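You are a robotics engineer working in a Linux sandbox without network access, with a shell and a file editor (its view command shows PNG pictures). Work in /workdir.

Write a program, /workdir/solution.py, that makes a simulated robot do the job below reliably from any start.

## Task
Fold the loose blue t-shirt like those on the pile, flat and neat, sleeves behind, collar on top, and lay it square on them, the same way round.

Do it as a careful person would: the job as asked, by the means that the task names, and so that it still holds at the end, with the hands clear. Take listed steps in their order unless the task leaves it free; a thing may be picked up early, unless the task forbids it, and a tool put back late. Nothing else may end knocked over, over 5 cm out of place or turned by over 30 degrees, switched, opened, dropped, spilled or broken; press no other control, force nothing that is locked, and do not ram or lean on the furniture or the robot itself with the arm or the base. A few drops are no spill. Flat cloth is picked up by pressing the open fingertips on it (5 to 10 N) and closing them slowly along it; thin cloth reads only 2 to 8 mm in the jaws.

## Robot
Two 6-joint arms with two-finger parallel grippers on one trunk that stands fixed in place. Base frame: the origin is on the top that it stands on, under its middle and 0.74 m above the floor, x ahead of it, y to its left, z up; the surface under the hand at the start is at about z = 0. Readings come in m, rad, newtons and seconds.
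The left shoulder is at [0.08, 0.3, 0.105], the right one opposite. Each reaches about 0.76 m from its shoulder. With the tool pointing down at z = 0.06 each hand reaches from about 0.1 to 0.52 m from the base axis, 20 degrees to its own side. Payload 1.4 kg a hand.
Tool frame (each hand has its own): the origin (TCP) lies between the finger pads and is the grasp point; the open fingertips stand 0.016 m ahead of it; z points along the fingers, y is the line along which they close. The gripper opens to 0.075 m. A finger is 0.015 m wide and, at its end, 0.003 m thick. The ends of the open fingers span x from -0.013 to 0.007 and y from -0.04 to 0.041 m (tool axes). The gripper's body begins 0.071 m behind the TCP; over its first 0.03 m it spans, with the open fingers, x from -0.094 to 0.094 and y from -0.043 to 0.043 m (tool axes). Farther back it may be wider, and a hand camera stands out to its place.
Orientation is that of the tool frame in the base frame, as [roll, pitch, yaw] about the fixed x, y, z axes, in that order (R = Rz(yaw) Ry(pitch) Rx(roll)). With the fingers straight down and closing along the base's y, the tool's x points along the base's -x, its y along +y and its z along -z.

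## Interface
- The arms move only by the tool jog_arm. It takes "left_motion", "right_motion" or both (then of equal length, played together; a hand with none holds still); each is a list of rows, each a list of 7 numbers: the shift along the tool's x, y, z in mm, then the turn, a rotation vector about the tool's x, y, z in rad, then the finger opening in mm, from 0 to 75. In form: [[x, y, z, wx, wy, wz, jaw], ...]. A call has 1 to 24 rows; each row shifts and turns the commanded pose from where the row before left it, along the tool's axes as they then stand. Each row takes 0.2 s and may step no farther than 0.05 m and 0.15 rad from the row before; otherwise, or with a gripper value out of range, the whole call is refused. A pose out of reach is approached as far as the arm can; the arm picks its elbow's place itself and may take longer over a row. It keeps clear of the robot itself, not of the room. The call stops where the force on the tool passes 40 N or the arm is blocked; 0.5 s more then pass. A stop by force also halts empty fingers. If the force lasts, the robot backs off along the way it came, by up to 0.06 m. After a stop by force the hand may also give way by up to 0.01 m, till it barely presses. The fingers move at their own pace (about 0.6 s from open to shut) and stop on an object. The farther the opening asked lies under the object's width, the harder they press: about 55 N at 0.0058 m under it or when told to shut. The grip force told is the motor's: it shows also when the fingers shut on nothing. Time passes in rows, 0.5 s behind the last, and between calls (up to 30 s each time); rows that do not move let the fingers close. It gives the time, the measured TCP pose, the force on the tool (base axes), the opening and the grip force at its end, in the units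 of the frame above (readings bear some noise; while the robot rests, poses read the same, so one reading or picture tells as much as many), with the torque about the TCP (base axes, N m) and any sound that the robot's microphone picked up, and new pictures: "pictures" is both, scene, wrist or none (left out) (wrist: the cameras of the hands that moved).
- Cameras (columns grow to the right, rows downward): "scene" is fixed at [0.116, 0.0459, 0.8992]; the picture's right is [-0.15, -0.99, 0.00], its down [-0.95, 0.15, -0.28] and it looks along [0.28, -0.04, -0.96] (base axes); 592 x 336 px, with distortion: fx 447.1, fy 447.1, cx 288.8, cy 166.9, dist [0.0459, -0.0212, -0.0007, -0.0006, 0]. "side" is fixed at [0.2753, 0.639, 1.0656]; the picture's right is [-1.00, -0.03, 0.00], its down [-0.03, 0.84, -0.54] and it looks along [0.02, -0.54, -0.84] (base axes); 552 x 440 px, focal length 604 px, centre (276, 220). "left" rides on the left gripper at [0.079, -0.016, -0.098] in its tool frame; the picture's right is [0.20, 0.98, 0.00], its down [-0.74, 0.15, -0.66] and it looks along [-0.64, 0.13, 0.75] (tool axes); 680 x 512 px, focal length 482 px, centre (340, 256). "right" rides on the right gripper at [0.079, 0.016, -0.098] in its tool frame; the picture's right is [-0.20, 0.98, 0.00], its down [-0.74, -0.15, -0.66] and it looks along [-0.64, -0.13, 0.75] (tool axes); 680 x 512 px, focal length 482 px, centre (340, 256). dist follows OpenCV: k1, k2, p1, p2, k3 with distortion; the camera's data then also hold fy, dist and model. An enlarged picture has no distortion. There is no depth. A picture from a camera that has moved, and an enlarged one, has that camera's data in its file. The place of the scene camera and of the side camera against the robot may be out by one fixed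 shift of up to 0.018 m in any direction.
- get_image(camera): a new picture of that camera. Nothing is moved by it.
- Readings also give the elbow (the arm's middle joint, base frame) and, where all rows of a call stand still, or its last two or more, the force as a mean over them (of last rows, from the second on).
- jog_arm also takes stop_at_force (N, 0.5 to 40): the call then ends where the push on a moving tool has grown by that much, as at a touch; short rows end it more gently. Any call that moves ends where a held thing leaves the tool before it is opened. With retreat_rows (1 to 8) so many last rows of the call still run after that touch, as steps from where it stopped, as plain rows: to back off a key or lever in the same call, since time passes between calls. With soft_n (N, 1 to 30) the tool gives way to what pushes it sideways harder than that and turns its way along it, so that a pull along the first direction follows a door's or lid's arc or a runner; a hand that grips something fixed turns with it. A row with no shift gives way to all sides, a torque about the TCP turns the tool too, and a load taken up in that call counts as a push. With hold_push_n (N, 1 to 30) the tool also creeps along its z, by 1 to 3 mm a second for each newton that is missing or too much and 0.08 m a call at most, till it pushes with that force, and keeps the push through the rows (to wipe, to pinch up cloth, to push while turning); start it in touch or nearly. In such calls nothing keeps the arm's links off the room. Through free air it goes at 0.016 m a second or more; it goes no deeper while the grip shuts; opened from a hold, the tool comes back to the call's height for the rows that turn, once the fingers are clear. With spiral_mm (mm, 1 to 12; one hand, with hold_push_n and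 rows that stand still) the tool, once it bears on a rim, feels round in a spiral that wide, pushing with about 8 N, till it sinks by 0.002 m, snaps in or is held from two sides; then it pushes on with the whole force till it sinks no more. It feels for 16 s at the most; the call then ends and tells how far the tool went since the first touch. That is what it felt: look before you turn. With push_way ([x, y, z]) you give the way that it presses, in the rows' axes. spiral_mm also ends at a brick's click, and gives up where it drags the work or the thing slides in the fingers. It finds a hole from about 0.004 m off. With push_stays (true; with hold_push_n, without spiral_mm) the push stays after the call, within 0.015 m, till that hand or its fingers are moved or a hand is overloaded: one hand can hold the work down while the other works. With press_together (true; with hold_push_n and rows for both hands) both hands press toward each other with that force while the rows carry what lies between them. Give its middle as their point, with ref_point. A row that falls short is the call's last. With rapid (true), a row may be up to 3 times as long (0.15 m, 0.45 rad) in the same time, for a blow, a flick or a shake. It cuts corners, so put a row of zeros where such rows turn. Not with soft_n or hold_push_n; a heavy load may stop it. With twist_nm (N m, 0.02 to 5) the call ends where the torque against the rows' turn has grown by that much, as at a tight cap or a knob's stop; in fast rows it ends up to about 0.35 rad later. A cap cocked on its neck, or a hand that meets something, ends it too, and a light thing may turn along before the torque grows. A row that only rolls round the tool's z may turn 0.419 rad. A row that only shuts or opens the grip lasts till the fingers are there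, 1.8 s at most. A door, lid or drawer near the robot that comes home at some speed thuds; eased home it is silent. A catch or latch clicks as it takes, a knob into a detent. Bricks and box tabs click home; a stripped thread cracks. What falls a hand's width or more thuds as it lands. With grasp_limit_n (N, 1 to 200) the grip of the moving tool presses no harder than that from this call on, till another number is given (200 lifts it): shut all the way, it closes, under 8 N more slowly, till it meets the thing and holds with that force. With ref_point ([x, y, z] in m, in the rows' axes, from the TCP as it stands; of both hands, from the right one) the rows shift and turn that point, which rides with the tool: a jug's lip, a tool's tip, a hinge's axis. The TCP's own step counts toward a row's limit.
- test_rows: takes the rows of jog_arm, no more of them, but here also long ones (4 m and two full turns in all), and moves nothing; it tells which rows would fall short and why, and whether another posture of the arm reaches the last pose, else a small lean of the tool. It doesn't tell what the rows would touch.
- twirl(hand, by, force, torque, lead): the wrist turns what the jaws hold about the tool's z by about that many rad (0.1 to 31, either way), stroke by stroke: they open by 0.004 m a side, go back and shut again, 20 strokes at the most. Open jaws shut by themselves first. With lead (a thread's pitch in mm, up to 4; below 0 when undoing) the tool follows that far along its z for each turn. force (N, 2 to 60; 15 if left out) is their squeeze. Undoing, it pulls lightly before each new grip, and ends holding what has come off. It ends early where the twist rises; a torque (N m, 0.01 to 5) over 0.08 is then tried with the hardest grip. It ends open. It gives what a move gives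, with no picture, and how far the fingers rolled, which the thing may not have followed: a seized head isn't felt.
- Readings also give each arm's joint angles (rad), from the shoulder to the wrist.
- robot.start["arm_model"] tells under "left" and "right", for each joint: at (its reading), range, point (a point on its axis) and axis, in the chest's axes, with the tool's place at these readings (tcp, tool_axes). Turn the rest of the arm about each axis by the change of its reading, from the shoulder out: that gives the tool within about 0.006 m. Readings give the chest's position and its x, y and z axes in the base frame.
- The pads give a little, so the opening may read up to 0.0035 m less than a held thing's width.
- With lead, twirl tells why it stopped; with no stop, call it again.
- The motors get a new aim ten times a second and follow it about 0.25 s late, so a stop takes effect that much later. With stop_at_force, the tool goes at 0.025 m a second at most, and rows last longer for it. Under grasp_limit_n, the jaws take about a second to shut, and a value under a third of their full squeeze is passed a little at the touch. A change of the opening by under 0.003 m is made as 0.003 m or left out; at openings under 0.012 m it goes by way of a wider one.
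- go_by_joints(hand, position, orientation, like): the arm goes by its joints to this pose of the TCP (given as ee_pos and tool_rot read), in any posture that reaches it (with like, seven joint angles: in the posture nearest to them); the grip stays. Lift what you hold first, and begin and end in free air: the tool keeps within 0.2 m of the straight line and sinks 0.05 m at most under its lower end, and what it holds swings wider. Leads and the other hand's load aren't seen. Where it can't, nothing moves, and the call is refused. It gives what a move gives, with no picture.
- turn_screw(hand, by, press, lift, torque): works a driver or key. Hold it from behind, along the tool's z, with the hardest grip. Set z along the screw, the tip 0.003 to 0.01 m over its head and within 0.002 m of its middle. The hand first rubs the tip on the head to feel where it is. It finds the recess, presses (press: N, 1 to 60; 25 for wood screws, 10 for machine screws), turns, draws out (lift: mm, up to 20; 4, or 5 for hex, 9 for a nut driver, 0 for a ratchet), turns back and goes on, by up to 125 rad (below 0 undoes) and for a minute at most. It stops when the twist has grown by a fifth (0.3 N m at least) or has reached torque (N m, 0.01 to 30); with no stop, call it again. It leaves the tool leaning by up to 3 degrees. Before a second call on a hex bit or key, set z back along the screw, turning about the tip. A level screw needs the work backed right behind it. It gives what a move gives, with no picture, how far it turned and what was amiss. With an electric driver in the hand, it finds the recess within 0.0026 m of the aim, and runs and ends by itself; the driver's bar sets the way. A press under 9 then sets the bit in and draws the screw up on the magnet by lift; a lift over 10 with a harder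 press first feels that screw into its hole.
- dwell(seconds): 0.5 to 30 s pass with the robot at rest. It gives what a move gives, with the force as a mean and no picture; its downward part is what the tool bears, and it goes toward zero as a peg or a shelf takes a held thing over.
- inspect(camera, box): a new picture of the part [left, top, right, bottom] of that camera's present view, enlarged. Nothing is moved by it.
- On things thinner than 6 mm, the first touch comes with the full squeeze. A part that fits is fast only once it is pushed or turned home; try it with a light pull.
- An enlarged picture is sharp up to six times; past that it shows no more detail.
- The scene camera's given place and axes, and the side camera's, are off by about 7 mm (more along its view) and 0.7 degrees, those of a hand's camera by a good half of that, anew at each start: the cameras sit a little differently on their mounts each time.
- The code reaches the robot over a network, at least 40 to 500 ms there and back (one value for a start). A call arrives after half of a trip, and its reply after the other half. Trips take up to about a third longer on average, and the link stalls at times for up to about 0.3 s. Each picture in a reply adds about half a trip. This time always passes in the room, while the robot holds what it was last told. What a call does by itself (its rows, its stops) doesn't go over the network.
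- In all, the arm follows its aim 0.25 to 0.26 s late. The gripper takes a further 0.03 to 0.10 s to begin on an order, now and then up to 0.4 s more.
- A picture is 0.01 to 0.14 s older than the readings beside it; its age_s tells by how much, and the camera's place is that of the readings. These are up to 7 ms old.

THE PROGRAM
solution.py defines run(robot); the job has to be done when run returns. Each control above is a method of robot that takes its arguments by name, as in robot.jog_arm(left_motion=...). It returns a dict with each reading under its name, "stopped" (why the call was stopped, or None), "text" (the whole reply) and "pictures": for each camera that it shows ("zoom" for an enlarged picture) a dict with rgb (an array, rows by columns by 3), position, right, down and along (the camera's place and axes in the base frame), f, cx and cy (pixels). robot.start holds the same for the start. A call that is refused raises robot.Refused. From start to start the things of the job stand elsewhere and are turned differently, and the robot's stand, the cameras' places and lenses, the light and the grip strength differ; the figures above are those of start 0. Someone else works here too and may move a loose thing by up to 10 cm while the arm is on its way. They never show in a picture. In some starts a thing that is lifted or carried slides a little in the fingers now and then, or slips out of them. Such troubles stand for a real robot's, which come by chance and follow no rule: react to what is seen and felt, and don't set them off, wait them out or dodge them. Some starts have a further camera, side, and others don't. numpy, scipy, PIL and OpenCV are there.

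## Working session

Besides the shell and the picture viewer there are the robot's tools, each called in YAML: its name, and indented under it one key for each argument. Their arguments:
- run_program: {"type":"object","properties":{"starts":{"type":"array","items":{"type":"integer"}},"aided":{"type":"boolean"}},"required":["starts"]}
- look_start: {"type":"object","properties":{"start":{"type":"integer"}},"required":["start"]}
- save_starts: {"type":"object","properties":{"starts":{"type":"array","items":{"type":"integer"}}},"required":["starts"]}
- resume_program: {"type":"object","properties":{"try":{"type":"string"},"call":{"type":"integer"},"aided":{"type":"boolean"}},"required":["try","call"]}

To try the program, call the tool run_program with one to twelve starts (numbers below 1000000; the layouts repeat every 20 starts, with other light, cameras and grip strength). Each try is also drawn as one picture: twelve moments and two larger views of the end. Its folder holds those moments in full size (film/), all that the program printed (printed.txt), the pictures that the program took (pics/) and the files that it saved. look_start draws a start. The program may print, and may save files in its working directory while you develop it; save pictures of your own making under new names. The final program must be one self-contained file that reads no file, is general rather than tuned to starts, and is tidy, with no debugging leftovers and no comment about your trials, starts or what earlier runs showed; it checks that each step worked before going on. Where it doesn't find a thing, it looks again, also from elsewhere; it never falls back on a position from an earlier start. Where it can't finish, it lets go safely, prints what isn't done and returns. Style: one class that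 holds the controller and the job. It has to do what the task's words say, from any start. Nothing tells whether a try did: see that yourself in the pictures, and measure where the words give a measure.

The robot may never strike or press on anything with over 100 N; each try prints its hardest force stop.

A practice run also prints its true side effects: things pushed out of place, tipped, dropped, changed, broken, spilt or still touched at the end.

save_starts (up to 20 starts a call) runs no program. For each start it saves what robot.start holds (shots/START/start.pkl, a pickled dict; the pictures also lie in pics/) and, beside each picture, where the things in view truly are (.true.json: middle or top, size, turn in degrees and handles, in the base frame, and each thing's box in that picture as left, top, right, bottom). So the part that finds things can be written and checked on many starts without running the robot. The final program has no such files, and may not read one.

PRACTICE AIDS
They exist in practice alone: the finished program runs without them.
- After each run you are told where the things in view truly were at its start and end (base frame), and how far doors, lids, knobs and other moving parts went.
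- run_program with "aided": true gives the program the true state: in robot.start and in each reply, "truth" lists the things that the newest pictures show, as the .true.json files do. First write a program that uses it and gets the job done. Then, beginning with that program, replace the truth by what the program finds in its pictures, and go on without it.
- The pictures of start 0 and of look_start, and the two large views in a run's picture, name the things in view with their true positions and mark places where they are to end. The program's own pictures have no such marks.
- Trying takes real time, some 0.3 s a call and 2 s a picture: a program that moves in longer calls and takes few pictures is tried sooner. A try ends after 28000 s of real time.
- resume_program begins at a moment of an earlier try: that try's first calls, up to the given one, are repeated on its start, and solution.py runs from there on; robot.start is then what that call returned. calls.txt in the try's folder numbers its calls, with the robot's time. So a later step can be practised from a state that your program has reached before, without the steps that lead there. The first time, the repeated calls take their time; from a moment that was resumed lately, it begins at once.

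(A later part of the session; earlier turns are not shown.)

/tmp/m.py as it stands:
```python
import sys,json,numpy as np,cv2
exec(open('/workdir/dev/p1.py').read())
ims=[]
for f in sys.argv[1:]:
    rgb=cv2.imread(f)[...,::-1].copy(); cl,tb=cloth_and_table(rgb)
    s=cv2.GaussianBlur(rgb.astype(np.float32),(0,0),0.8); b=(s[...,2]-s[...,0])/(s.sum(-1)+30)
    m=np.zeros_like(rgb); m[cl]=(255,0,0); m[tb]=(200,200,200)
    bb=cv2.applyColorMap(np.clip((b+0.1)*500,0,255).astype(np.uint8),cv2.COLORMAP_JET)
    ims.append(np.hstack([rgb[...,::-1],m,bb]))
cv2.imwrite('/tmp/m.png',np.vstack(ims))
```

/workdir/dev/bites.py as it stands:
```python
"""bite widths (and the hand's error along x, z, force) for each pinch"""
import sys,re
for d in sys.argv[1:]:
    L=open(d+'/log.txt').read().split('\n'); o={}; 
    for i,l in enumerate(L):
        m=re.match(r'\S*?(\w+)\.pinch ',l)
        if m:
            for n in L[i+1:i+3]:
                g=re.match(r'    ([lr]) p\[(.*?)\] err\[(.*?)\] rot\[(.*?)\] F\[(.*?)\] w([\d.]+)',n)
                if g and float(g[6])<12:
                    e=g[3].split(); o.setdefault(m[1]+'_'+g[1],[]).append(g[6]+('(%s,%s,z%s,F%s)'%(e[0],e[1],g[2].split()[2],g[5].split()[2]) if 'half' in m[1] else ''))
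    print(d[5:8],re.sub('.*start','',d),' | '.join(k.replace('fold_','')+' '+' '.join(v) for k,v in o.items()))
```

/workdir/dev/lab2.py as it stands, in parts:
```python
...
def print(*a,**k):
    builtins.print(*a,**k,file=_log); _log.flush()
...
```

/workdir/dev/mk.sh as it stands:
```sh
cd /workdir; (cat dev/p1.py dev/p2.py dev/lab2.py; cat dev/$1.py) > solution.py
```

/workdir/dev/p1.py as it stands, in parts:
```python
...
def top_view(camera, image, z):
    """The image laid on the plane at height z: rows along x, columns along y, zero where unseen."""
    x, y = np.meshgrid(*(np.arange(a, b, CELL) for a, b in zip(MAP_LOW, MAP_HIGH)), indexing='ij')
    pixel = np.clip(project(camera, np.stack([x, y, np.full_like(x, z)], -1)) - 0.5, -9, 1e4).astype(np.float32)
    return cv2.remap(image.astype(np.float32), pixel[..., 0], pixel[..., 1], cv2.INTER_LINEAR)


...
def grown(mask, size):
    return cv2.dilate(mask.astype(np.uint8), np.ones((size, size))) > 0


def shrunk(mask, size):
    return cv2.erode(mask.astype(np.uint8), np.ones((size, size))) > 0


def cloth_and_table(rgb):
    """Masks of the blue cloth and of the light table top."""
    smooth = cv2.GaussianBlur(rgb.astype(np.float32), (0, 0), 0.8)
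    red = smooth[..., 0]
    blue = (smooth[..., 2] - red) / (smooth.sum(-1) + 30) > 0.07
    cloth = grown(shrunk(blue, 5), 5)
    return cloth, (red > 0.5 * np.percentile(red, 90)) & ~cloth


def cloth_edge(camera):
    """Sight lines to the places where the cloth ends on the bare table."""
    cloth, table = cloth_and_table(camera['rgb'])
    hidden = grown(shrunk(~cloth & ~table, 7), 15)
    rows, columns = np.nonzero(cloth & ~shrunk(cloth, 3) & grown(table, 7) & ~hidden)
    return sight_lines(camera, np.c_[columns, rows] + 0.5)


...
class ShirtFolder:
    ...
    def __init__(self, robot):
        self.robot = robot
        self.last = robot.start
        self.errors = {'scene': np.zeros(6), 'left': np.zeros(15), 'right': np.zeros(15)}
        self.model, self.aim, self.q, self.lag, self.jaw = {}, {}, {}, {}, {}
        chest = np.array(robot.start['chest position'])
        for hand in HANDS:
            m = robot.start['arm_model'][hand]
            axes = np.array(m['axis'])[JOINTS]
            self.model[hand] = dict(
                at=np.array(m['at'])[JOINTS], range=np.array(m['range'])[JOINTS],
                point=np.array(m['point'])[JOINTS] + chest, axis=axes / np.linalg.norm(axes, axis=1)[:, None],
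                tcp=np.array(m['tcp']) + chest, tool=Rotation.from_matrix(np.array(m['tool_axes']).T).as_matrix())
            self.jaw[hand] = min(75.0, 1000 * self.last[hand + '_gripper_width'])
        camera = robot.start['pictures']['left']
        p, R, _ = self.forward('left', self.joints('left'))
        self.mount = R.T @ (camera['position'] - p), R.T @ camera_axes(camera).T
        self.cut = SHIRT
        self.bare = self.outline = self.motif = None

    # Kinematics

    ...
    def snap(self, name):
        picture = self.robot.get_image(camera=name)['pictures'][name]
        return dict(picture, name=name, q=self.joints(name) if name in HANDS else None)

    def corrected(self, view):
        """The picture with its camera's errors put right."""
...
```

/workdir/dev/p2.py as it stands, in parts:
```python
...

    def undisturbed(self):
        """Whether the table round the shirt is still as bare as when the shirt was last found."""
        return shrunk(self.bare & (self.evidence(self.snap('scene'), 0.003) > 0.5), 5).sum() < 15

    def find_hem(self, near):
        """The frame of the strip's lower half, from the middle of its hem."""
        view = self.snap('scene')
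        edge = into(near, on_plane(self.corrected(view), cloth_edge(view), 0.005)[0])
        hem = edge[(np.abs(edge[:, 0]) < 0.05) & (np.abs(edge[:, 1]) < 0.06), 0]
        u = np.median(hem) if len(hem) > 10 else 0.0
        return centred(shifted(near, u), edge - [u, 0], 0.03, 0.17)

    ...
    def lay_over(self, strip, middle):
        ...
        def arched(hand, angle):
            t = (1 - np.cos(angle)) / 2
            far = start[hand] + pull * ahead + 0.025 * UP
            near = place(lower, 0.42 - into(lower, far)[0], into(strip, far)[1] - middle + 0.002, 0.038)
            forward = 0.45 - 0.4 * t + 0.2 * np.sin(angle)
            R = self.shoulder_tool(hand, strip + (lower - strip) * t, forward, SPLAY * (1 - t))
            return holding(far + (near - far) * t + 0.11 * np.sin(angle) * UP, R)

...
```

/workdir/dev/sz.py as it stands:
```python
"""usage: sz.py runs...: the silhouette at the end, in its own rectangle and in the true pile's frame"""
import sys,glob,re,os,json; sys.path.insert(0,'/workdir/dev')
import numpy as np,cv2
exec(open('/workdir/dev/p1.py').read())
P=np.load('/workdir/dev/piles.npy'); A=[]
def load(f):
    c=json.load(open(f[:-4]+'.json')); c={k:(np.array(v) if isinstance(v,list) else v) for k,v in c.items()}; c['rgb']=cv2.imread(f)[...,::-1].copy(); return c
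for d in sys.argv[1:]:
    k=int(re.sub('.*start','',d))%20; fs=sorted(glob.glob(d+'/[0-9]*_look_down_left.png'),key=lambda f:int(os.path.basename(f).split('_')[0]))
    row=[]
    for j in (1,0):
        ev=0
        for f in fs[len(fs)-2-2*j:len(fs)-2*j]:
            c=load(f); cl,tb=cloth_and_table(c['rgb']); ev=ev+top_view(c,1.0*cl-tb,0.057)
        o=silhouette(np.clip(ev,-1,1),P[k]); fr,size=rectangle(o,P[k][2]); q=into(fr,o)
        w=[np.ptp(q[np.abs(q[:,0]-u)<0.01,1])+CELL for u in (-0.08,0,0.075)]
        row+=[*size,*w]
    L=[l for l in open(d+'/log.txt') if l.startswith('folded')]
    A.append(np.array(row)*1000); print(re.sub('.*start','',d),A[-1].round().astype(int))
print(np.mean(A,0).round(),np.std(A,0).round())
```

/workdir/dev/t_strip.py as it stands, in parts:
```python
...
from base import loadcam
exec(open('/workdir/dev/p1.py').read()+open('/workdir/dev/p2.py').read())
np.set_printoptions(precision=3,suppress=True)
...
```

```bash
cd /workdir; python3 - <<'E'
p=open('dev/p1.py').read()
old=p[p.index("def cloth_and_table"):p.index("def cloth_edge")]
new='''def cloth_and_table(rgb, share=0.36):
    """Masks of the cloth and the table. Cloth has that share of the blue by which most cloth exceeds the table."""
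    smooth = cv2.GaussianBlur(rgb.astype(np.float32), (0, 0), 0.8)
    light = smooth[..., 0] / np.percentile(smooth[..., 0], 90)
    blue = (smooth[..., 2] - smooth[..., 0]) / (smooth.sum(-1) + 30)
    blue -= np.median(blue[light > 0.7])
    cloth = grown(shrunk(blue > share * np.median(np.r_[0.3, blue[blue > 0.15]]), 5), 5)
    return cloth, (light > 0.5) & ~cloth


'''
p=p.replace(old,new)
p=p.replace("""        self.bare = self.outline = self.motif = None
""","""        self.bare = self.outline = self.motif = None
        self.watched = True
""")
open('dev/p1.py','w').write(p)
p=open('dev/p2.py').read()
old=p[p.index("    def undisturbed"):p.index("    def find_hem")]
new='''    def undisturbed(self):
        """Whether the table round the shirt is as bare as when the shirt was last found. A spot objects only once."""
        view = self.snap('scene')
        cloth = top_view(self.corrected(view), cloth_and_table(view['rgb'], 0.6)[0], 0.003) > 0.5
        covered = shrunk(cloth & self.bare & self.watched, 5)
        self.watched &= ~grown(covered, 15)
        return covered.sum() < 15

'''
p=p.replace(old,new)
open('dev/p2.py','w').write(p)
E
cat > /tmp/cm.py <<'E'
import sys,glob,re,os,numpy as np,cv2,pickle
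o={}; exec(open('dev/p1_v26.py').read(),o); n={}; exec(open('dev/p1.py').read(),n)
rows=pickle.load(open('/tmp/st.pkl','rb')); R=[]
for r in rows:
    rgb=cv2.imread(r[0])[...,::-1]; a=o['cloth_and_table'](rgb)[0]; b=n['cloth_and_table'](rgb)[0]
    per=(a&~o['shrunk'](a,3)).sum()+1
    R.append((r[0],(b.sum()-a.sum())/per,o['shrunk'](a&~b,4).sum(),o['shrunk'](b&~a,4).sum()))
for kind in ('undisturbed','calibrate','look_down','shots'):
    Q=[r for r in R if re.search(kind,r[0])]; A=np.array([r[1:] for r in Q]); print(kind,np.percentile(A,[0,2,50,98,100],axis=0).T.round(2).tolist())
    print('  lost',[Q[i][0] for i in np.argsort(-A[:,1])[:2]],'\n  gained',[Q[i][0] for i in np.argsort(-A[:,2])[:2]])
E
python3 /tmp/cm.py
```

```text
undisturbed [[-2.95, -1.82, -0.05, 0.29, 0.45], [0.0, 0.0, 0.0, 1661.22, 3347.0], [0.0, 0.0, 0.0, 0.0, 7.0]]
  lost ['runs/034_start262/11_undisturbed_scene.png', 'runs/034_start262/01_undisturbed_scene.png'] 
  gained ['runs/030_start230/01_undisturbed_scene.png', 'runs/027_start160/01_undisturbed_scene.png']
calibrate [[-10.08, -0.83, -0.04, 0.36, 0.53], [0.0, 0.0, 0.0, 637.38, 30453.0], [0.0, 0.0, 0.0, 0.0, 23.0]]
  lost ['runs/024_start101/04_calibrate_left.png', 'runs/023_start9/04_calibrate_left.png'] 
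  gained ['runs/027_start174/09_calibrate_right.png', 'runs/021_start7/08_calibrate_right.png']
look_down [[-4.41, -0.91, -0.13, 0.17, 0.43], [0.0, 0.0, 0.0, 155.96, 19981.0], [0.0, 0.0, 0.0, 0.66, 43.0]]
  lost ['runs/023_start9/38_look_down_left.png', 'runs/024_start101/14_look_down_left.png'] 
  gained ['runs/026_start155/42_look_down_left.png', 'runs/028_start199/40_look_down_left.png']
shots [[-3.23, -1.43, -0.04, 0.34, 0.79], [0.0, 0.0, 0.0, 1421.24, 8394.0], [0.0, 0.0, 0.0, 0.0, 12.0]]
  lost ['shots/9/pics/000_left.png', 'shots/13/pics/000_scene.png'] 
  gained ['shots/4/pics/000_right.png', 'shots/0/pics/000_scene.png']
```

```bash
cd /workdir; R=$(ls -d runs/034_* | grep -v 262); python3 dev/ev.py $R 2>/dev/null | cut -c1-120; python3 dev/sz.py $R; python3 dev/stage.py $R | tail -5; grep -h "^STOP\|^tug \|Not done" $(for d in $R; do echo $d/log.txt; done) | cut -c1-150; python3 dev/last.py /tmp/a.png 4 $R
```

```text
260 u -119..87 neck 87,-5 hem 61 65 v -94..92 mid -12 -1 rot -0.06 top 0.083 low 52 pile moved [0. 0.]
260 u -98..103 neck 103,-2 hem 72 85 v -99..83 mid 7 -8 rot 0.03 top 0.081 low 53 pile moved [0. 0.]
260 u -103..109 neck 109,-0 hem 72 85 v -98..86 mid 7 -6 rot 0.04 top 0.073 low 45 pile moved [0. 0.]
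261 u -96..101 neck 103,22 hem 88 86 v -89..102 mid 8 7 rot 0.05 top 0.082 low 44 pile moved [0. 2.]
261 u -91..106 neck 105,-3 hem 94 74 v -96..82 mid 12 -7 rot -0.00 top 0.081 low 43 pile moved [0. 2.]
261 u -95..108 neck 111,-2 hem 94 78 v -98..89 mid 12 -4 rot 0.01 top 0.074 low 50 pile moved [0. 2.]
263 u -108..96 neck 101,-13 hem 76 75 v -95..91 mid 1 -2 rot -0.04 top 0.086 low 53 pile moved [0. 1.]
263 u -110..101 neck 106,-9 hem 76 74 v -102..89 mid 2 -6 rot -0.06 top 0.071 low 57 pile moved [0. 1.]
264 u -95..104 neck 104,10 hem 86 91 v -84..97 mid 9 6 rot 0.05 top 0.087 low 48 pile moved [-0.  1.]
264 u -99..107 neck 109,18 hem 86 91 v -86..109 mid 10 12 rot 0.09 top 0.072 low 47 pile moved [-0.  1.]
265 u -102..94 neck 99,20 hem 82 85 v -97..95 mid 3 -1 rot 0.01 top 0.081 low 48 pile moved [-1.  1.]
265 u -101..94 neck 104,21 hem 83 85 v -98..98 mid 6 0 rot 0.02 top 0.072 low 48 pile moved [-1.  1.]
266 u -92..124 neck 113,23 hem 85 104 v -98..102 mid 15 2 rot 0.14 top 0.082 low 51 pile moved [-0.  2.]
266 u -116..92 neck 96,5 hem 80 70 v -87..95 mid -6 4 rot -0.05 top 0.08 low 55 pile moved [-0.  2.]
266 u -116..97 neck 97,7 hem 77 70 v -87..97 mid -5 5 rot -0.05 top 0.072 low 50 pile moved [-0.  2.]
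267 u -105..91 neck 91,17 hem 77 80 v -95..100 mid -2 3 rot 0.03 top 0.08 low 54 pile moved [0. 1.]
267 u -113..89 neck 94,17 hem 78 80 v -99..107 mid -5 4 rot 0.03 top 0.072 low 50 pile moved [0. 1.]
269 u -109..87 neck 98,3 hem 84 74 v -103..98 mid -1 -3 rot -0.04 top 0.079 low 53 pile moved [-1.  0.]
269 u -109..90 neck 100,6 hem 84 73 v -106..100 mid -0 -3 rot -0.04 top 0.072 low 49 pile moved [0. 0.]
271 u -92..109 neck 107,6 hem 92 96 v -94..94 mid 12 -0 rot 0.05 top 0.086 low 48 pile moved [-2.  4.]
271 u -91..100 neck 110,-9 hem 98 86 v -99..87 mid 14 -6 rot -0.00 top 0.086 low 48 pile moved [-2.  4.]
271 u -92..108 neck 113,-4 hem 96 86 v -99..92 mid 15 -3 rot 0.02 top 0.074 low 43 pile moved [-1.  3.]
277 u -98..104 neck 107,12 hem 86 87 v -100..103 mid 9 1 rot 0.09 top 0.086 low 52 pile moved [-1.  1.]
277 u -98..113 neck 108,-0 hem 91 77 v -102..93 mid 9 -4 rot 0.08 top 0.084 low 52 pile moved [-1.  1.]
277 u -100..114 neck 112,5 hem 91 76 v -100..100 mid 10 0 rot 0.08 top 0.071 low 47 pile moved [-0.  1.]
279 u -112..92 neck 96,4 hem 66 75 v -97..91 mid -3 -3 rot -0.04 top 0.084 low 47 pile moved [0. 0.]
279 u -110..94 neck 101,5 hem 66 74 v -95..92 mid 0 -1 rot -0.02 top 0.079 low 39 pile moved [0. 0.]
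260 [217 193 184 190 191 222 194 183 192 193]
261 [219 192 181 184 192 220 199 175 186 198]
263 [216 197 190 194 195 222 198 186 195 195]
264 [225 199 172 191 199 228 201 174 193 200]
265 [221 204 188 196 202 225 204 185 199 203]
266 [221 195 182 186 195 223 198 182 189 198]
267 [220 204 191 199 203 222 207 189 200 207]
269 [213 204 184 198 202 217 207 187 204 204]
271 [217 194 182 193 187 221 200 180 197 195]
277 [219 200 185 196 199 216 204 181 197 203]
279 [211 201 189 199 193 217 202 184 200 194]
[218. 198. 184. 193. 196. 221. 201. 183. 196. 199.] [4. 4. 5. 5. 5. 3. 4. 4. 5. 4.]
neck v, top w, low w, neck-low, neck-hem, hem skew, hem v, fold skew, z
sides [ -0. 182. 177. 422. 415.  11.   3.   7.  28.] [1. 1. 7. 1. 2. 9. 2. 4. 2.]
half [ -1. 171. 176. 206.  22.   8.  -5.  -0.  45.] [6. 7. 4. 4. 4. 8. 4. 6. 3.]
staged [ -5. 174. 174. 206.  22.   7.  -4.  -1.  42.] [7. 8. 5. 2. 4. 8. 6. 7. 3.]
laid [  7. 185. 176. 198.  19.  -0.  -9.  10.  83.] [6. 9. 5. 3. 4. 7. 3. 5. 3.]
tug [ 0.095 -0.075] [1. 0.] [0.011 0.006] 0.07963662742881691
tug [ 0.035 -0.094] [ 0. -1.] [-0.009 -0.011] -0.09005636285969298
tug [-0.114 -0.03 ] [-1.  0.] [-0.024  0.018] -0.16389567049844553
tug [ 0.06  -0.099] [ 0. -1.] [-0.007 -0.009] -0.0705859516982012
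tug [ 0.06  -0.096] [ 0. -1.] [-0.009 -0.011] -0.09356483903408624
```

View /tmp/a.png

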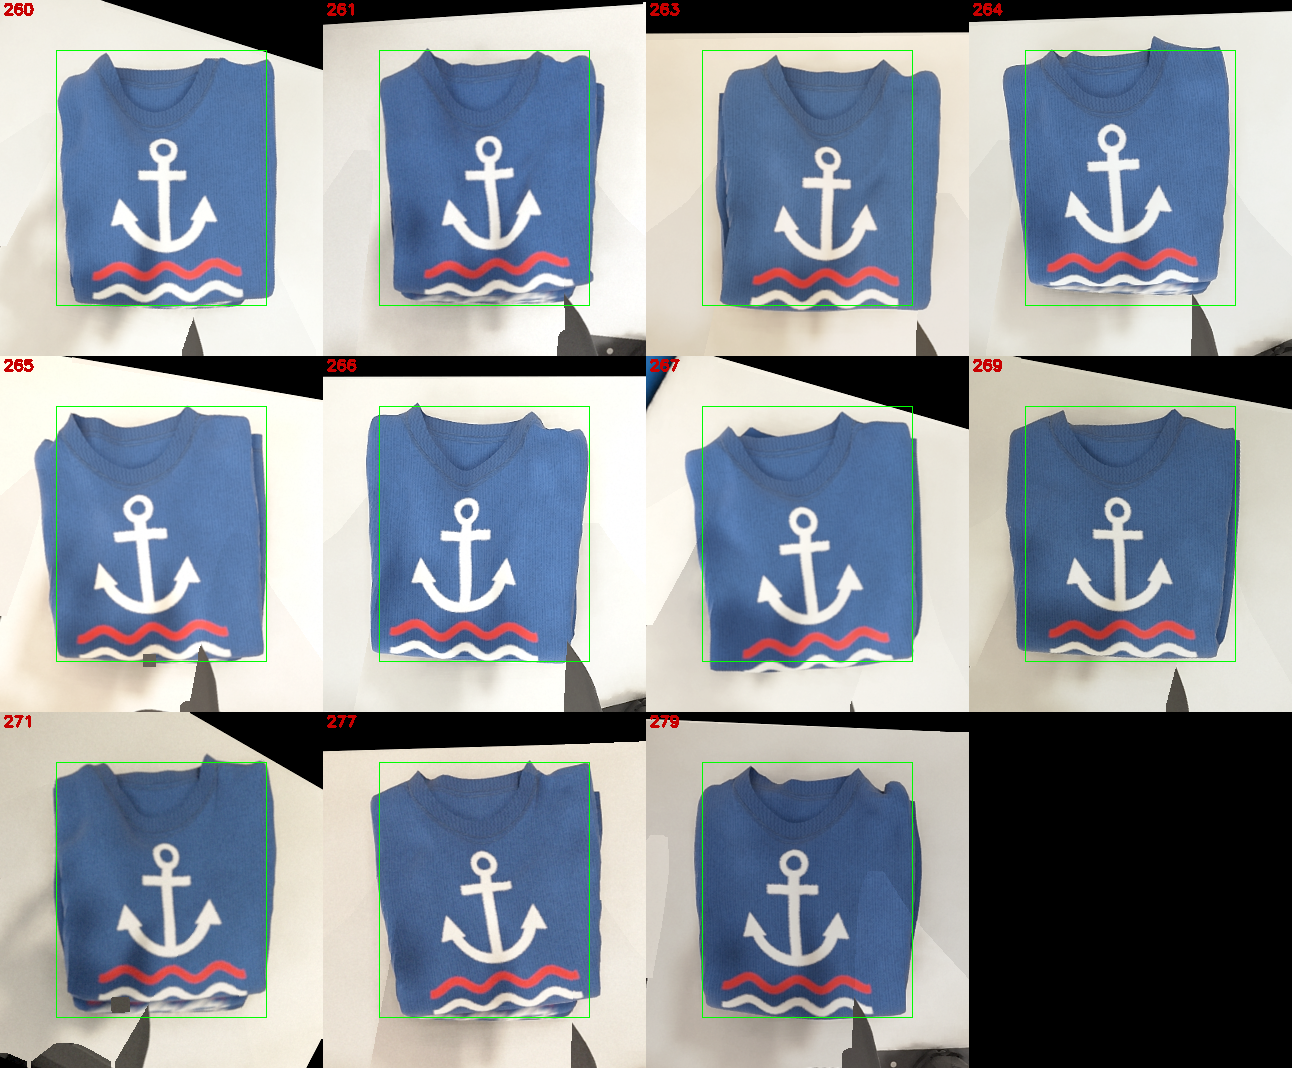

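```bash
cd /workdir; R=$(ls -d runs/034_* | grep -v 262); cat dev/stage.py; python3 dev/stage.py $R | head -11 | cut -c1-200; python3 dev/bites.py $R | sed 's/.*take_shoulders_r//' ; python3 /tmp/m.py runs/024_start101/04_calibrate_left.png runs/023_start9/38_look_down_left.png runs/026_start140/07_calibrate_right.png; python3 -c "
import cv2;i=cv2.imread('/tmp/m.png');cv2.imwrite('/tmp/m.png',cv2.resize(i,None,fx=.55,fy=.55,interpolation=cv2.INTER_AREA))"
```

```text
"""shape of the bundle at each stage, in its own frame"""
import sys,re,ast,numpy as np
np.set_printoptions(precision=0,suppress=True,linewidth=220)
T={}
for d in sys.argv[1:]:
    L=open(d+'/log.txt').read().split('\n'); o=d[-3:]
    for st in ('sides','half','staged','laid'):
        ls=[l for l in L if l.startswith(st+' {')]
        if not ls: continue
        t=ast.literal_eval((ls[0] if st=='laid' else ls[-1])[len(st)+1:]); c=np.array(t['corners'])[:,:2]; n=np.array(t['neck'])[:2]; oc=np.array(t['own_corners'])[:2,:2]
        i=np.argsort(np.linalg.norm(c-n,axis=1)); top,low=c[i[:2]],c[i[2:]]; a=top.mean(0)-low.mean(0); a/=np.linalg.norm(a); R=np.array([a,[-a[1],a[0]]]).T
        f=lambda p:(p-c.mean(0))@R*1000; top,low=f(top),f(low); top=top[np.argsort(-top[:,1])]; low=low[np.argsort(-low[:,1])]; h=f(oc); h=h[np.argsort(-h[:,1])]
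        r=[f(n)[1],top[0,1]-top[1,1],low[0,1]-low[1,1],f(n)[0]-low[:,0].mean(),f(n)[0]-h[:,0].mean(),h[0,0]-h[1,0],h[:,1].mean(),low[0,0]-low[1,0],t['top_z']*1000]; T.setdefault(st,[]).append(r)
        o+=' | %4.0f w %3.0f %3.0f L %3.0f hem %3.0f %3.0f %3.0f sk %3.0f z %2.0f'%tuple(r) if st!='sides' else ' | %4.0f w %3.0f %3.0f'%tuple(r[:3])
    print(o)
print('neck v, top w, low w, neck-low, neck-hem, hem skew, hem v, fold skew, z')
for k,v in T.items(): print(k,np.mean(v,0),np.std(v,0))
260 |   -0 w 183 168 |    0 w 166 176 L 204 hem  26  -7   4 sk -13 z 40 |    0 w 167 172 L 205 hem  28  -7   8 sk -15 z 39 |    3 w 172 177 L 196 hem  23 -11  -5 sk   9 z 83
261 |    0 w 182 179 |   -1 w 162 177 L 209 hem  24  18  -8 sk  -0 z 43 |   -9 w 165 177 L 207 hem  23  20  -9 sk  -2 z 43 |   12 w 186 176 L 198 hem  18   9 -11 sk   3 z 82
263 |    1 w 182 182 |  -10 w 180 180 L 204 hem  27   6 -10 sk   6 z 41 |  -20 w 181 182 L 204 hem  24   8 -12 sk   9 z 46 |   -3 w 171 185 L 200 hem  25  -5  -9 sk  13 z 86
264 |   -0 w 183 160 |    1 w 161 166 L 207 hem  22   8  -1 sk   1 z 49 |   -5 w 169 164 L 204 hem  19   4  -0 sk   1 z 45 |    3 w 181 162 L 195 hem  16   1  -8 sk  17 z 87
265 |   -2 w 179 173 |    9 w 177 177 L 210 hem  22   5  -2 sk  -3 z 44 |    6 w 182 174 L 208 hem  21   3  -1 sk  -4 z 39 |   21 w 192 177 L 198 hem  17  -1 -11 sk  11 z 81
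266 |   -1 w 181 181 |   -2 w 171 177 L 210 hem  23   7  -7 sk   1 z 43 |   -9 w 180 176 L 208 hem  21   5  -6 sk   4 z 40 |    6 w 173 175 L 201 hem  20  -0  -4 sk   9 z 82
267 |   -1 w 181 182 |    9 w 177 172 L 204 hem  19   9  -3 sk  -9 z 46 |    3 w 182 168 L 205 hem  20   9  -0 sk  -8 z 39 |   14 w 196 175 L 193 hem  13  -0  -6 sk  -0 z 80
269 |   -0 w 183 178 |    0 w 184 176 L 202 hem  17  11  -1 sk  -1 z 43 |   -6 w 185 172 L 204 hem  18   9  -0 sk  -5 z 42 |    6 w 200 175 L 201 hem  19   4 -10 sk   5 z 79
271 |   -0 w 182 184 |   -6 w 168 177 L 207 hem  21  18  -9 sk  10 z 48 |  -10 w 173 176 L 204 hem  18  16  -9 sk  11 z 46 |    2 w 182 177 L 193 hem  13   3 -10 sk  19 z 86
277 |   -1 w 181 177 |   -3 w 166 178 L 200 hem  16  18  -7 sk   3 z 52 |   -3 w 164 174 L 203 hem  17  18  -8 sk  -0 z 45 |    4 w 192 178 L 202 hem  22  11 -17 sk   7 z 86
279 |    0 w 183 179 |   -6 w 166 177 L 213 hem  30  -3  -5 sk   1 z 44 |   -7 w 166 174 L 210 hem  29  -4  -6 sk  -4 z 43 |    8 w 186 178 L 198 hem  25 -14 -11 sk  12 z 84
 2.6 | drag_l 6.7 | tug_l 6.5
 2.6 | drag_l 8.3 | tug_l 8.6
 2.6 | drag_l 8.6
 2.3 | drag_l 6.5
 3.4 | drag_l 7.1
 2.9 | drag_l 7.8 | tug_l 7.5
 4.4 | drag_l 6.7
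 1.5 | drag_l 6.8
 2.4 | drag_l 7.2 | tug_l 8.0
 2.0 | drag_l 5.9 | tug_l 8.2
 2.9 | drag_l 7.6
```

View /tmp/m.png

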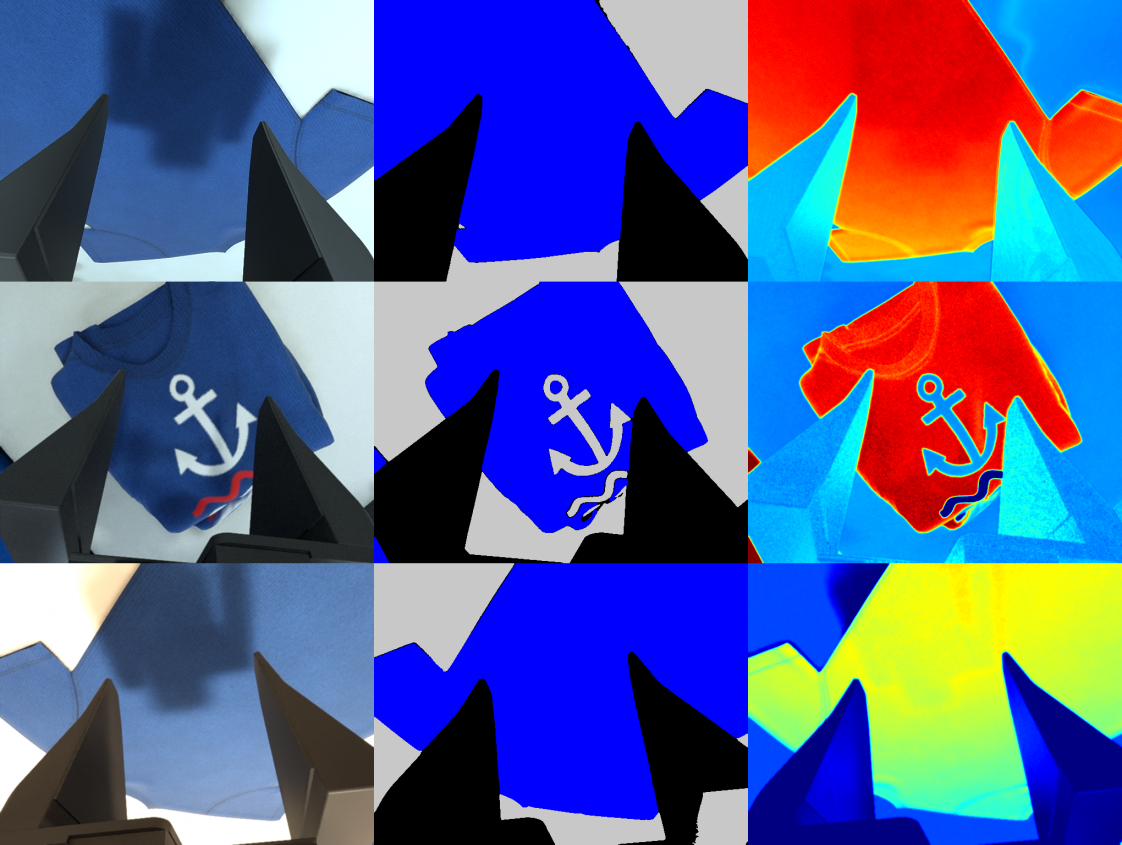

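```bash
cd /workdir; sed -i 's/into(strip, far)\[1\] - middle + 0.002, 0.038)/into(strip, far)[1] - middle + 0.005, 0.038)/' dev/p2.py; grep -n "middle + 0.005" dev/p2.py; sh dev/mk.sh e29; awk 'length>120' dev/p1.py dev/p2.py; cat > /tmp/u.py <<'E'
import numpy as np
w=True; c=np.zeros((3,3),bool); w&=~c; print(type(w),w.shape)
E
python3 /tmp/u.py
```

```text
395:            near = place(lower, 0.42 - into(lower, far)[0], into(strip, far)[1] - middle + 0.005, 0.038)
<class 'numpy.ndarray'> (3, 3)
```

run_program:
  starts: [262,268,270,272,273,274,275,276,278,285,287,289]
  aided: true

```text
start 262: the program ran to its end; ended at 364 s after 185 calls; force stops 0; side effects: none; picture: runs/035_start262/film.png
truly, at the start (base frame, m): blue t-shirt middle [0.317, 0.018, 0.002], its own corners (two of the hem, then the upper outer ends) [[0.046, -0.072, 0.002], [0.145, 0.246, 0.002], [0.502, 0.225, 0.003], [0.351, -0.257, 0.003]], the middle of its top edge [0.51, -0.042, 0.002], 100% lying open; folded blue t-shirt middle [0.255, 0.529, 0.031], turned -62.0 degrees; folded blue t-shirt middle [0.257, 0.517, 0.01], turned -65.0 degrees
truly, at the end (base frame, m): blue t-shirt middle [0.25, 0.53, 0.053], its own corners (two of the hem, then the upper outer ends) [[0.278, 0.63, 0.047], [0.357, 0.519, 0.047], [0.267, 0.576, 0.051], [0.283, 0.558, 0.046]], the middle of its top edge [0.349, 0.586, 0.043], 29% lying open; folded blue t-shirt middle [0.253, 0.53, 0.031], turned -62.0 degrees; folded blue t-shirt middle [0.257, 0.517, 0.01], turned -65.0 degrees

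start 268: the program ran to its end; ended at 351 s after 179 calls; force stops 0; side effects: none; picture: runs/035_start268/film.png
truly, at the start (base frame, m): blue t-shirt middle [0.414, 0.0, 0.002], its own corners (two of the hem, then the upper outer ends) [[0.208, -0.198, 0.002], [0.161, 0.132, 0.002], [0.492, 0.266, 0.003], [0.563, -0.234, 0.003]], the middle of its top edge [0.615, 0.028, 0.002], 100% lying open; folded blue t-shirt middle [0.241, 0.47, 0.031], turned -96.0 degrees; folded blue t-shirt middle [0.239, 0.457, 0.01], turned -99.0 degrees
truly, at the end (base frame, m): blue t-shirt middle [0.238, 0.466, 0.053], its own corners (two of the hem, then the upper outer ends) [[0.316, 0.528, 0.047], [0.314, 0.392, 0.047], [0.283, 0.498, 0.049], [0.225, 0.524, 0.052]], the middle of its top edge [0.352, 0.466, 0.043], 28% lying open; folded blue t-shirt middle [0.241, 0.471, 0.031], turned -96.0 degrees; folded blue t-shirt middle [0.239, 0.457, 0.01], turned -99.0 degrees

start 270: the program ran to its end; ended at 372 s after 181 calls; force stops 0; side effects: none; picture: runs/035_start270/film.png
truly, at the start (base frame, m): blue t-shirt middle [0.496, 0.056, 0.002], its own corners (two of the hem, then the upper outer ends) [[0.292, -0.144, 0.002], [0.242, 0.186, 0.002], [0.57, 0.321, 0.002], [0.648, -0.176, 0.003]], the middle of its top edge [0.697, 0.087, 0.002], 100% lying open; folded blue t-shirt middle [0.27, 0.468, 0.031], turned -122.0 degrees; folded blue t-shirt middle [0.263, 0.466, 0.01], turned -125.0 degrees
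truly, at the end (base frame, m): blue t-shirt middle [0.26, 0.474, 0.053], its own corners (two of the hem, then the upper outer ends) [[0.36, 0.477, 0.048], [0.292, 0.362, 0.047], [0.281, 0.457, 0.057], [0.272, 0.468, 0.046]], the middle of its top edge [0.352, 0.416, 0.043], 28% lying open; folded blue t-shirt middle [0.27, 0.469, 0.031], turned -122.0 degrees; folded blue t-shirt middle [0.263, 0.466, 0.01], turned -125.0 degrees

start 272: the program ran to its end; ended at 425 s after 195 calls; force stops 0; side effects: none; picture: runs/035_start272/film.png
truly, at the start (base frame, m): blue t-shirt middle [0.361, 0.033, 0.002], its own corners (two of the hem, then the upper outer ends) [[0.113, -0.108, 0.002], [0.148, 0.223, 0.002], [0.502, 0.272, 0.003], [0.449, -0.23, 0.003]], the middle of its top edge [0.563, 0.012, 0.002], 100% lying open; folded blue t-shirt middle [0.327, 0.524, 0.031], turned -60.0 degrees; folded blue t-shirt middle [0.329, 0.513, 0.01], turned -62.0 degrees
truly, at the end (base frame, m): blue t-shirt middle [0.327, 0.53, 0.053], its own corners (two of the hem, then the upper outer ends) [[0.37, 0.626, 0.048], [0.436, 0.521, 0.047], [0.345, 0.58, 0.056], [0.324, 0.56, 0.047]], the middle of its top edge [0.413, 0.592, 0.045], 27% lying open; folded blue t-shirt middle [0.327, 0.525, 0.031], turned -60.0 degrees; folded blue t-shirt middle [0.329, 0.513, 0.01], turned -62.0 degrees

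start 273: the program ran to its end; ended at 362 s after 179 calls; force stops 1, the hardest at 40 N; side effects: none; picture: runs/035_start273/film.png
truly, at the start (base frame, m): blue t-shirt middle [0.428, 0.038, 0.002], its own corners (two of the hem, then the upper outer ends) [[0.202, -0.136, 0.002], [0.191, 0.197, 0.002], [0.535, 0.294, 0.003], [0.551, -0.21, 0.003]], the middle of its top edge [0.631, 0.045, 0.002], 100% lying open; folded blue t-shirt middle [0.224, 0.483, 0.031], turned -89.0 degrees; folded blue t-shirt middle [0.223, 0.474, 0.01], turned -92.0 degrees
truly, at the end (base frame, m): blue t-shirt middle [0.217, 0.475, 0.053], its own corners (two of the hem, then the upper outer ends) [[0.292, 0.542, 0.047], [0.302, 0.4, 0.047], [0.246, 0.494, 0.047], [0.194, 0.506, 0.046]], the middle of its top edge [0.329, 0.467, 0.043], 29% lying open; folded blue t-shirt middle [0.223, 0.483, 0.031], turned -89.0 degrees; folded blue t-shirt middle [0.223, 0.474, 0.01], turned -92.0 degrees

start 274: the program ran to its end; ended at 373 s after 189 calls; force stops 0; side effects: none; picture: runs/035_start274/film.png
truly, at the start (base frame, m): blue t-shirt middle [0.372, -0.079, 0.002], its own corners (two of the hem, then the upper outer ends) [[0.145, -0.252, 0.002], [0.136, 0.081, 0.002], [0.48, 0.177, 0.003], [0.494, -0.328, 0.003]], the middle of its top edge [0.575, -0.073, 0.002], 100% lying open; folded blue t-shirt middle [0.259, 0.358, 0.031], turned -76.0 degrees; folded blue t-shirt middle [0.261, 0.356, 0.01], turned -79.0 degrees
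truly, at the end (base frame, m): blue t-shirt middle [0.257, 0.351, 0.053], its own corners (two of the hem, then the upper outer ends) [[0.328, 0.429, 0.048], [0.353, 0.299, 0.046], [0.282, 0.378, 0.046], [0.251, 0.402, 0.056]], the middle of its top edge [0.364, 0.369, 0.043], 28% lying open; folded blue t-shirt middle [0.258, 0.359, 0.031], turned -75.0 degrees; folded blue t-shirt middle [0.261, 0.356, 0.01], turned -79.0 degrees

start 275: the program ran to its end; ended at 418 s after 196 calls; force stops 0; side effects: none; picture: runs/035_start275/film.png
truly, at the start (base frame, m): blue t-shirt middle [0.386, 0.009, 0.002], its own corners (two of the hem, then the upper outer ends) [[0.126, -0.109, 0.002], [0.192, 0.217, 0.002], [0.548, 0.234, 0.003], [0.449, -0.261, 0.003]], the middle of its top edge [0.585, -0.031, 0.002], 100% lying open; folded blue t-shirt middle [0.243, 0.469, 0.031], turned -71.0 degrees; folded blue t-shirt middle [0.245, 0.464, 0.01], turned -74.0 degrees
truly, at the end (base frame, m): blue t-shirt middle [0.229, 0.462, 0.053], its own corners (two of the hem, then the upper outer ends) [[0.299, 0.528, 0.047], [0.333, 0.42, 0.046], [0.258, 0.494, 0.052], [0.264, 0.435, 0.047]], the middle of its top edge [0.328, 0.506, 0.047], 27% lying open; folded blue t-shirt middle [0.243, 0.469, 0.031], turned -71.0 degrees; folded blue t-shirt middle [0.245, 0.464, 0.01], turned -74.0 degrees

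start 276: the program ran to its end; ended at 398 s after 209 calls; force stops 0; side effects: none; picture: runs/035_start276/film.png
truly, at the start (base frame, m): blue t-shirt middle [0.366, -0.02, 0.002], its own corners (two of the hem, then the upper outer ends) [[0.094, -0.107, 0.002], [0.197, 0.21, 0.002], [0.553, 0.185, 0.003], [0.398, -0.295, 0.003]], the middle of its top edge [0.559, -0.082, 0.002], 100% lying open; folded blue t-shirt middle [0.276, 0.437, 0.031], turned -119.0 degrees; folded blue t-shirt middle [0.269, 0.435, 0.01], turned -122.0 degrees
truly, at the end (base frame, m): blue t-shirt middle [0.272, 0.428, 0.052], its own corners (two of the hem, then the upper outer ends) [[0.385, 0.424, 0.053], [0.292, 0.321, 0.041], [0.322, 0.436, 0.051], [0.284, 0.444, 0.046]], the middle of its top edge [0.372, 0.384, 0.043], 28% lying open; folded blue t-shirt middle [0.276, 0.44, 0.031], turned -118.0 degrees; folded blue t-shirt middle [0.269, 0.436, 0.01], turned -121.0 degrees

start 278: the program ran to its end; ended at 387 s after 182 calls; force stops 0; side effects: none; picture: runs/035_start278/film.png
truly, at the start (base frame, m): blue t-shirt middle [0.309, 0.015, 0.002], its own corners (two of the hem, then the upper outer ends) [[0.08, -0.155, 0.002], [0.075, 0.178, 0.002], [0.42, 0.269, 0.003], [0.428, -0.235, 0.003]], the middle of its top edge [0.512, 0.018, 0.002], 100% lying open; folded blue t-shirt middle [0.237, 0.521, 0.031], turned -77.0 degrees; folded blue t-shirt middle [0.239, 0.519, 0.01], turned -79.0 degrees
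truly, at the end (base frame, m): blue t-shirt middle [0.233, 0.521, 0.053], its own corners (two of the hem, then the upper outer ends) [[0.297, 0.592, 0.047], [0.327, 0.468, 0.05], [0.266, 0.561, 0.047], [0.2, 0.591, 0.052]], the middle of its top edge [0.34, 0.553, 0.043], 28% lying open; folded blue t-shirt middle [0.236, 0.523, 0.031], turned -76.0 degrees; folded blue t-shirt middle [0.239, 0.519, 0.01], turned -79.0 degrees

start 285: the program ran to its end; ended at 407 s after 189 calls; force stops 0; side effects: none; picture: runs/035_start285/film.png
truly, at the start (base frame, m): blue t-shirt middle [0.44, 0.081, 0.002], its own corners (two of the hem, then the upper outer ends) [[0.233, -0.115, 0.002], [0.188, 0.215, 0.002], [0.52, 0.346, 0.003], [0.588, -0.154, 0.003]], the middle of its top edge [0.641, 0.108, 0.002], 100% lying open; folded blue t-shirt middle [0.241, 0.469, 0.031], turned -74.0 degrees; folded blue t-shirt middle [0.243, 0.466, 0.01], turned -77.0 degrees
truly, at the end (base frame, m): blue t-shirt middle [0.244, 0.466, 0.053], its own corners (two of the hem, then the upper outer ends) [[0.321, 0.525, 0.048], [0.35, 0.428, 0.049], [0.275, 0.508, 0.054], [0.244, 0.471, 0.047]], the middle of its top edge [0.346, 0.494, 0.043], 27% lying open; folded blue t-shirt middle [0.241, 0.469, 0.031], turned -74.0 degrees; folded blue t-shirt middle [0.243, 0.466, 0.01], turned -77.0 degrees

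start 287: the program ran to its end; ended at 446 s after 198 calls; force stops 0; side effects: none; picture: runs/035_start287/film.png
truly, at the start (base frame, m): blue t-shirt middle [0.378, 0.01, 0.002], its own corners (two of the hem, then the upper outer ends) [[0.202, -0.215, 0.002], [0.109, 0.105, 0.002], [0.418, 0.284, 0.003], [0.558, -0.201, 0.003]], the middle of its top edge [0.573, 0.066, 0.002], 100% lying open; folded blue t-shirt middle [0.24, 0.534, 0.031], turned -61.0 degrees; folded blue t-shirt middle [0.242, 0.523, 0.01], turned -64.0 degrees
truly, at the end (base frame, m): blue t-shirt middle [0.238, 0.529, 0.053], its own corners (two of the hem, then the upper outer ends) [[0.279, 0.633, 0.048], [0.351, 0.509, 0.048], [0.256, 0.516, 0.047], [0.24, 0.548, 0.047]], the middle of its top edge [0.328, 0.586, 0.045], 28% lying open; folded blue t-shirt middle [0.239, 0.535, 0.031], turned -61.0 degrees; folded blue t-shirt middle [0.242, 0.523, 0.01], turned -64.0 degrees

start 289: the program ran to its end; ended at 426 s after 202 calls; force stops 0; side effects: none; picture: runs/035_start289/film.png
truly, at the start (base frame, m): blue t-shirt middle [0.356, -0.066, 0.002], its own corners (two of the hem, then the upper outer ends) [[0.113, -0.216, 0.002], [0.137, 0.116, 0.002], [0.488, 0.177, 0.003], [0.453, -0.326, 0.003]], the middle of its top edge [0.558, -0.081, 0.002], 100% lying open; folded blue t-shirt middle [0.313, 0.448, 0.031], turned -87.0 degrees; folded blue t-shirt middle [0.313, 0.441, 0.01], turned -90.0 degrees
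truly, at the end (base frame, m): blue t-shirt middle [0.313, 0.444, 0.052], its own corners (two of the hem, then the upper outer ends) [[0.399, 0.511, 0.048], [0.401, 0.37, 0.047], [0.353, 0.472, 0.05], [0.328, 0.423, 0.046]], the middle of its top edge [0.419, 0.465, 0.044], 28% lying open; folded blue t-shirt middle [0.312, 0.45, 0.031], turned -86.0 degrees; folded blue t-shirt middle [0.313, 0.442, 0.01], turned -89.0 degrees
```

```bash
cd /workdir; R=$(ls -d runs/035_*); for d in $R; do python3 dev/ev.py $d 2>/dev/null | grep -v nan | tail -1 | cut -c1-100; done; python3 dev/sz.py $R | tail -1; python3 dev/stage.py $R | tail -5; grep "^STOP\|^tug \|Not done\|strayed" $(for d in $R; do echo $d/log.txt; done) | cut -c10-150; python3 dev/last.py /tmp/a.png 4 $R; grep -B6 -A6 "^STOP" runs/035_start273/log.txt | cut -c1-120
```

```text
262 u -105..105 neck 111,4 hem 69 87 v -94..89 mid 7 -3 rot 0.01 top 0.072 low 48 pile moved [-1.  2
268 u -109..111 neck 111,7 hem 69 81 v -99..94 mid 5 -3 rot 0.08 top 0.07 low 47 pile moved [-0.  1.
270 u -105..90 neck 98,-1 hem 72 75 v -100..95 mid 1 -2 rot -0.03 top 0.075 low 44 pile moved [-1.  
272 u -100..109 neck 108,15 hem 88 92 v -87..106 mid 8 9 rot 0.05 top 0.072 low 51 pile moved [1. 1.
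273 u -107..98 neck 106,-18 hem 70 78 v -105..88 mid 4 -8 rot -0.03 top 0.076 low 49 pile moved [-1.
274 u -110..102 neck 105,-18 hem 86 76 v -109..89 mid 2 -10 rot -0.09 top 0.072 low 51 pile moved [-
275 u -112..88 neck 92,7 hem 72 69 v -85..98 mid -5 6 rot 0.02 top 0.07 low 40 pile moved [0. 0.]
276 u -96..107 neck 111,-4 hem 104 70 v -103..84 mid 12 -9 rot 0.01 top 0.071 low 44 pile moved [-1.
278 u -107..106 neck 108,4 hem 76 75 v -100..95 mid 5 -2 rot 0.04 top 0.072 low 48 pile moved [-0.  
285 u -97..101 neck 108,-5 hem 92 93 v -97..92 mid 10 -2 rot 0.01 top 0.072 low 46 pile moved [0. 0.
287 u -103..102 neck 103,1 hem 82 85 v -95..98 mid 4 2 rot 0.05 top 0.071 low 49 pile moved [-0.  1.
289 u -100..93 neck 108,7 hem 91 83 v -107..100 mid 9 -3 rot 0.01 top 0.073 low 49 pile moved [-1.  
[217. 197. 183. 191. 195. 220. 200. 181. 194. 199.] [4. 4. 5. 5. 4. 4. 4. 4. 4. 5.]
neck v, top w, low w, neck-low, neck-hem, hem skew, hem v, fold skew, z
sides [  1. 182. 173. 421. 413.  15.   1.   8.  28.] [ 2.  3.  8.  2.  2. 10.  3.  5.  2.]
half [ -7. 172. 173. 207.  23.  10.  -2.   1.  44.] [4. 7. 7. 4. 7. 9. 5. 4. 4.]
staged [ -9. 174. 171. 206.  23.   9.  -0.   0.  42.] [ 6.  5.  6.  4.  7. 11.  8.  6.  4.]
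laid [  2. 182. 173. 198.  20.  -0.  -8.  10.  83.] [5. 6. 8. 5. 6. 9. 8. 7. 2.]
start272/log.txt:tug [ 0.    -0.097] [ 0. -1.] [-0.003 -0.018] -0.021319650441313724
start273/log.txt:STOP stopped in row 6 (right hand): the force on the tool passed its limit at 40 N (the readings are from after the stop); t
start276/log.txt:tug [ 0.    -0.098] [ 0. -1.] [-0.009 -0.012] -0.05730488618979499
start278/log.txt:tug [ 0.06  -0.095] [ 0. -1.] [-0.008 -0.01 ] -0.08276567378372782
start285/log.txt:tug [ 0.09  -0.075] [1. 0.] [0.018 0.006] 0.11868848967264202
start287/log.txt:tug [ 0.06  -0.098] [ 0. -1.] [ 0.004 -0.02 ] -0.06539709496597455
start289/log.txt:tug [ 0.06  -0.095] [ 0. -1.] [-0.008 -0.013] -0.09618980217743855
take_shoulders.pinch.press rt319 t121.9 
    l p[509  34  23] err[ 2 -5  0] rot[-3 -5  1] F[-7  4  1] w63.8
    r p[ 482 -138   22] err[-1  1 -1] rot[0 0 1] F[2 0 5] w63.6
fold_half.take_shoulders.pinch rt330 t123.3 
    l p[500  35  22] err[-2 -3  0] rot[-2 -4  0] F[-2  2  2] w52.1
    r p[ 480 -135   21] err[ 1  1 -1] rot[1 0 0] F[ 9 -2  4] w52.1
STOP stopped in row 6 (right hand): the force on the tool passed its limit at 40 N (the readings are from after the stop
fold_half.take_shoulders.pinch rt361 t127.8 
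    l p[480  35  21] err[3 4 6] rot[ 0  0 -1] F[2 0 0] w15.4
    r p[ 471 -133   18] err[ 15 -11   2] rot[ 0  0 -1] F[0 0 0] w12.7
fold_half.lay_over.carry rt387 t130.5 
    l p[580  22  40] err[-2  1  2] rot[0 0 0] F[ 3 -2  3] w6.1
    r p[ 569 -148   36] err[-4 -1 -2] rot[0 1 0] F[0 1 2] w2.9
```

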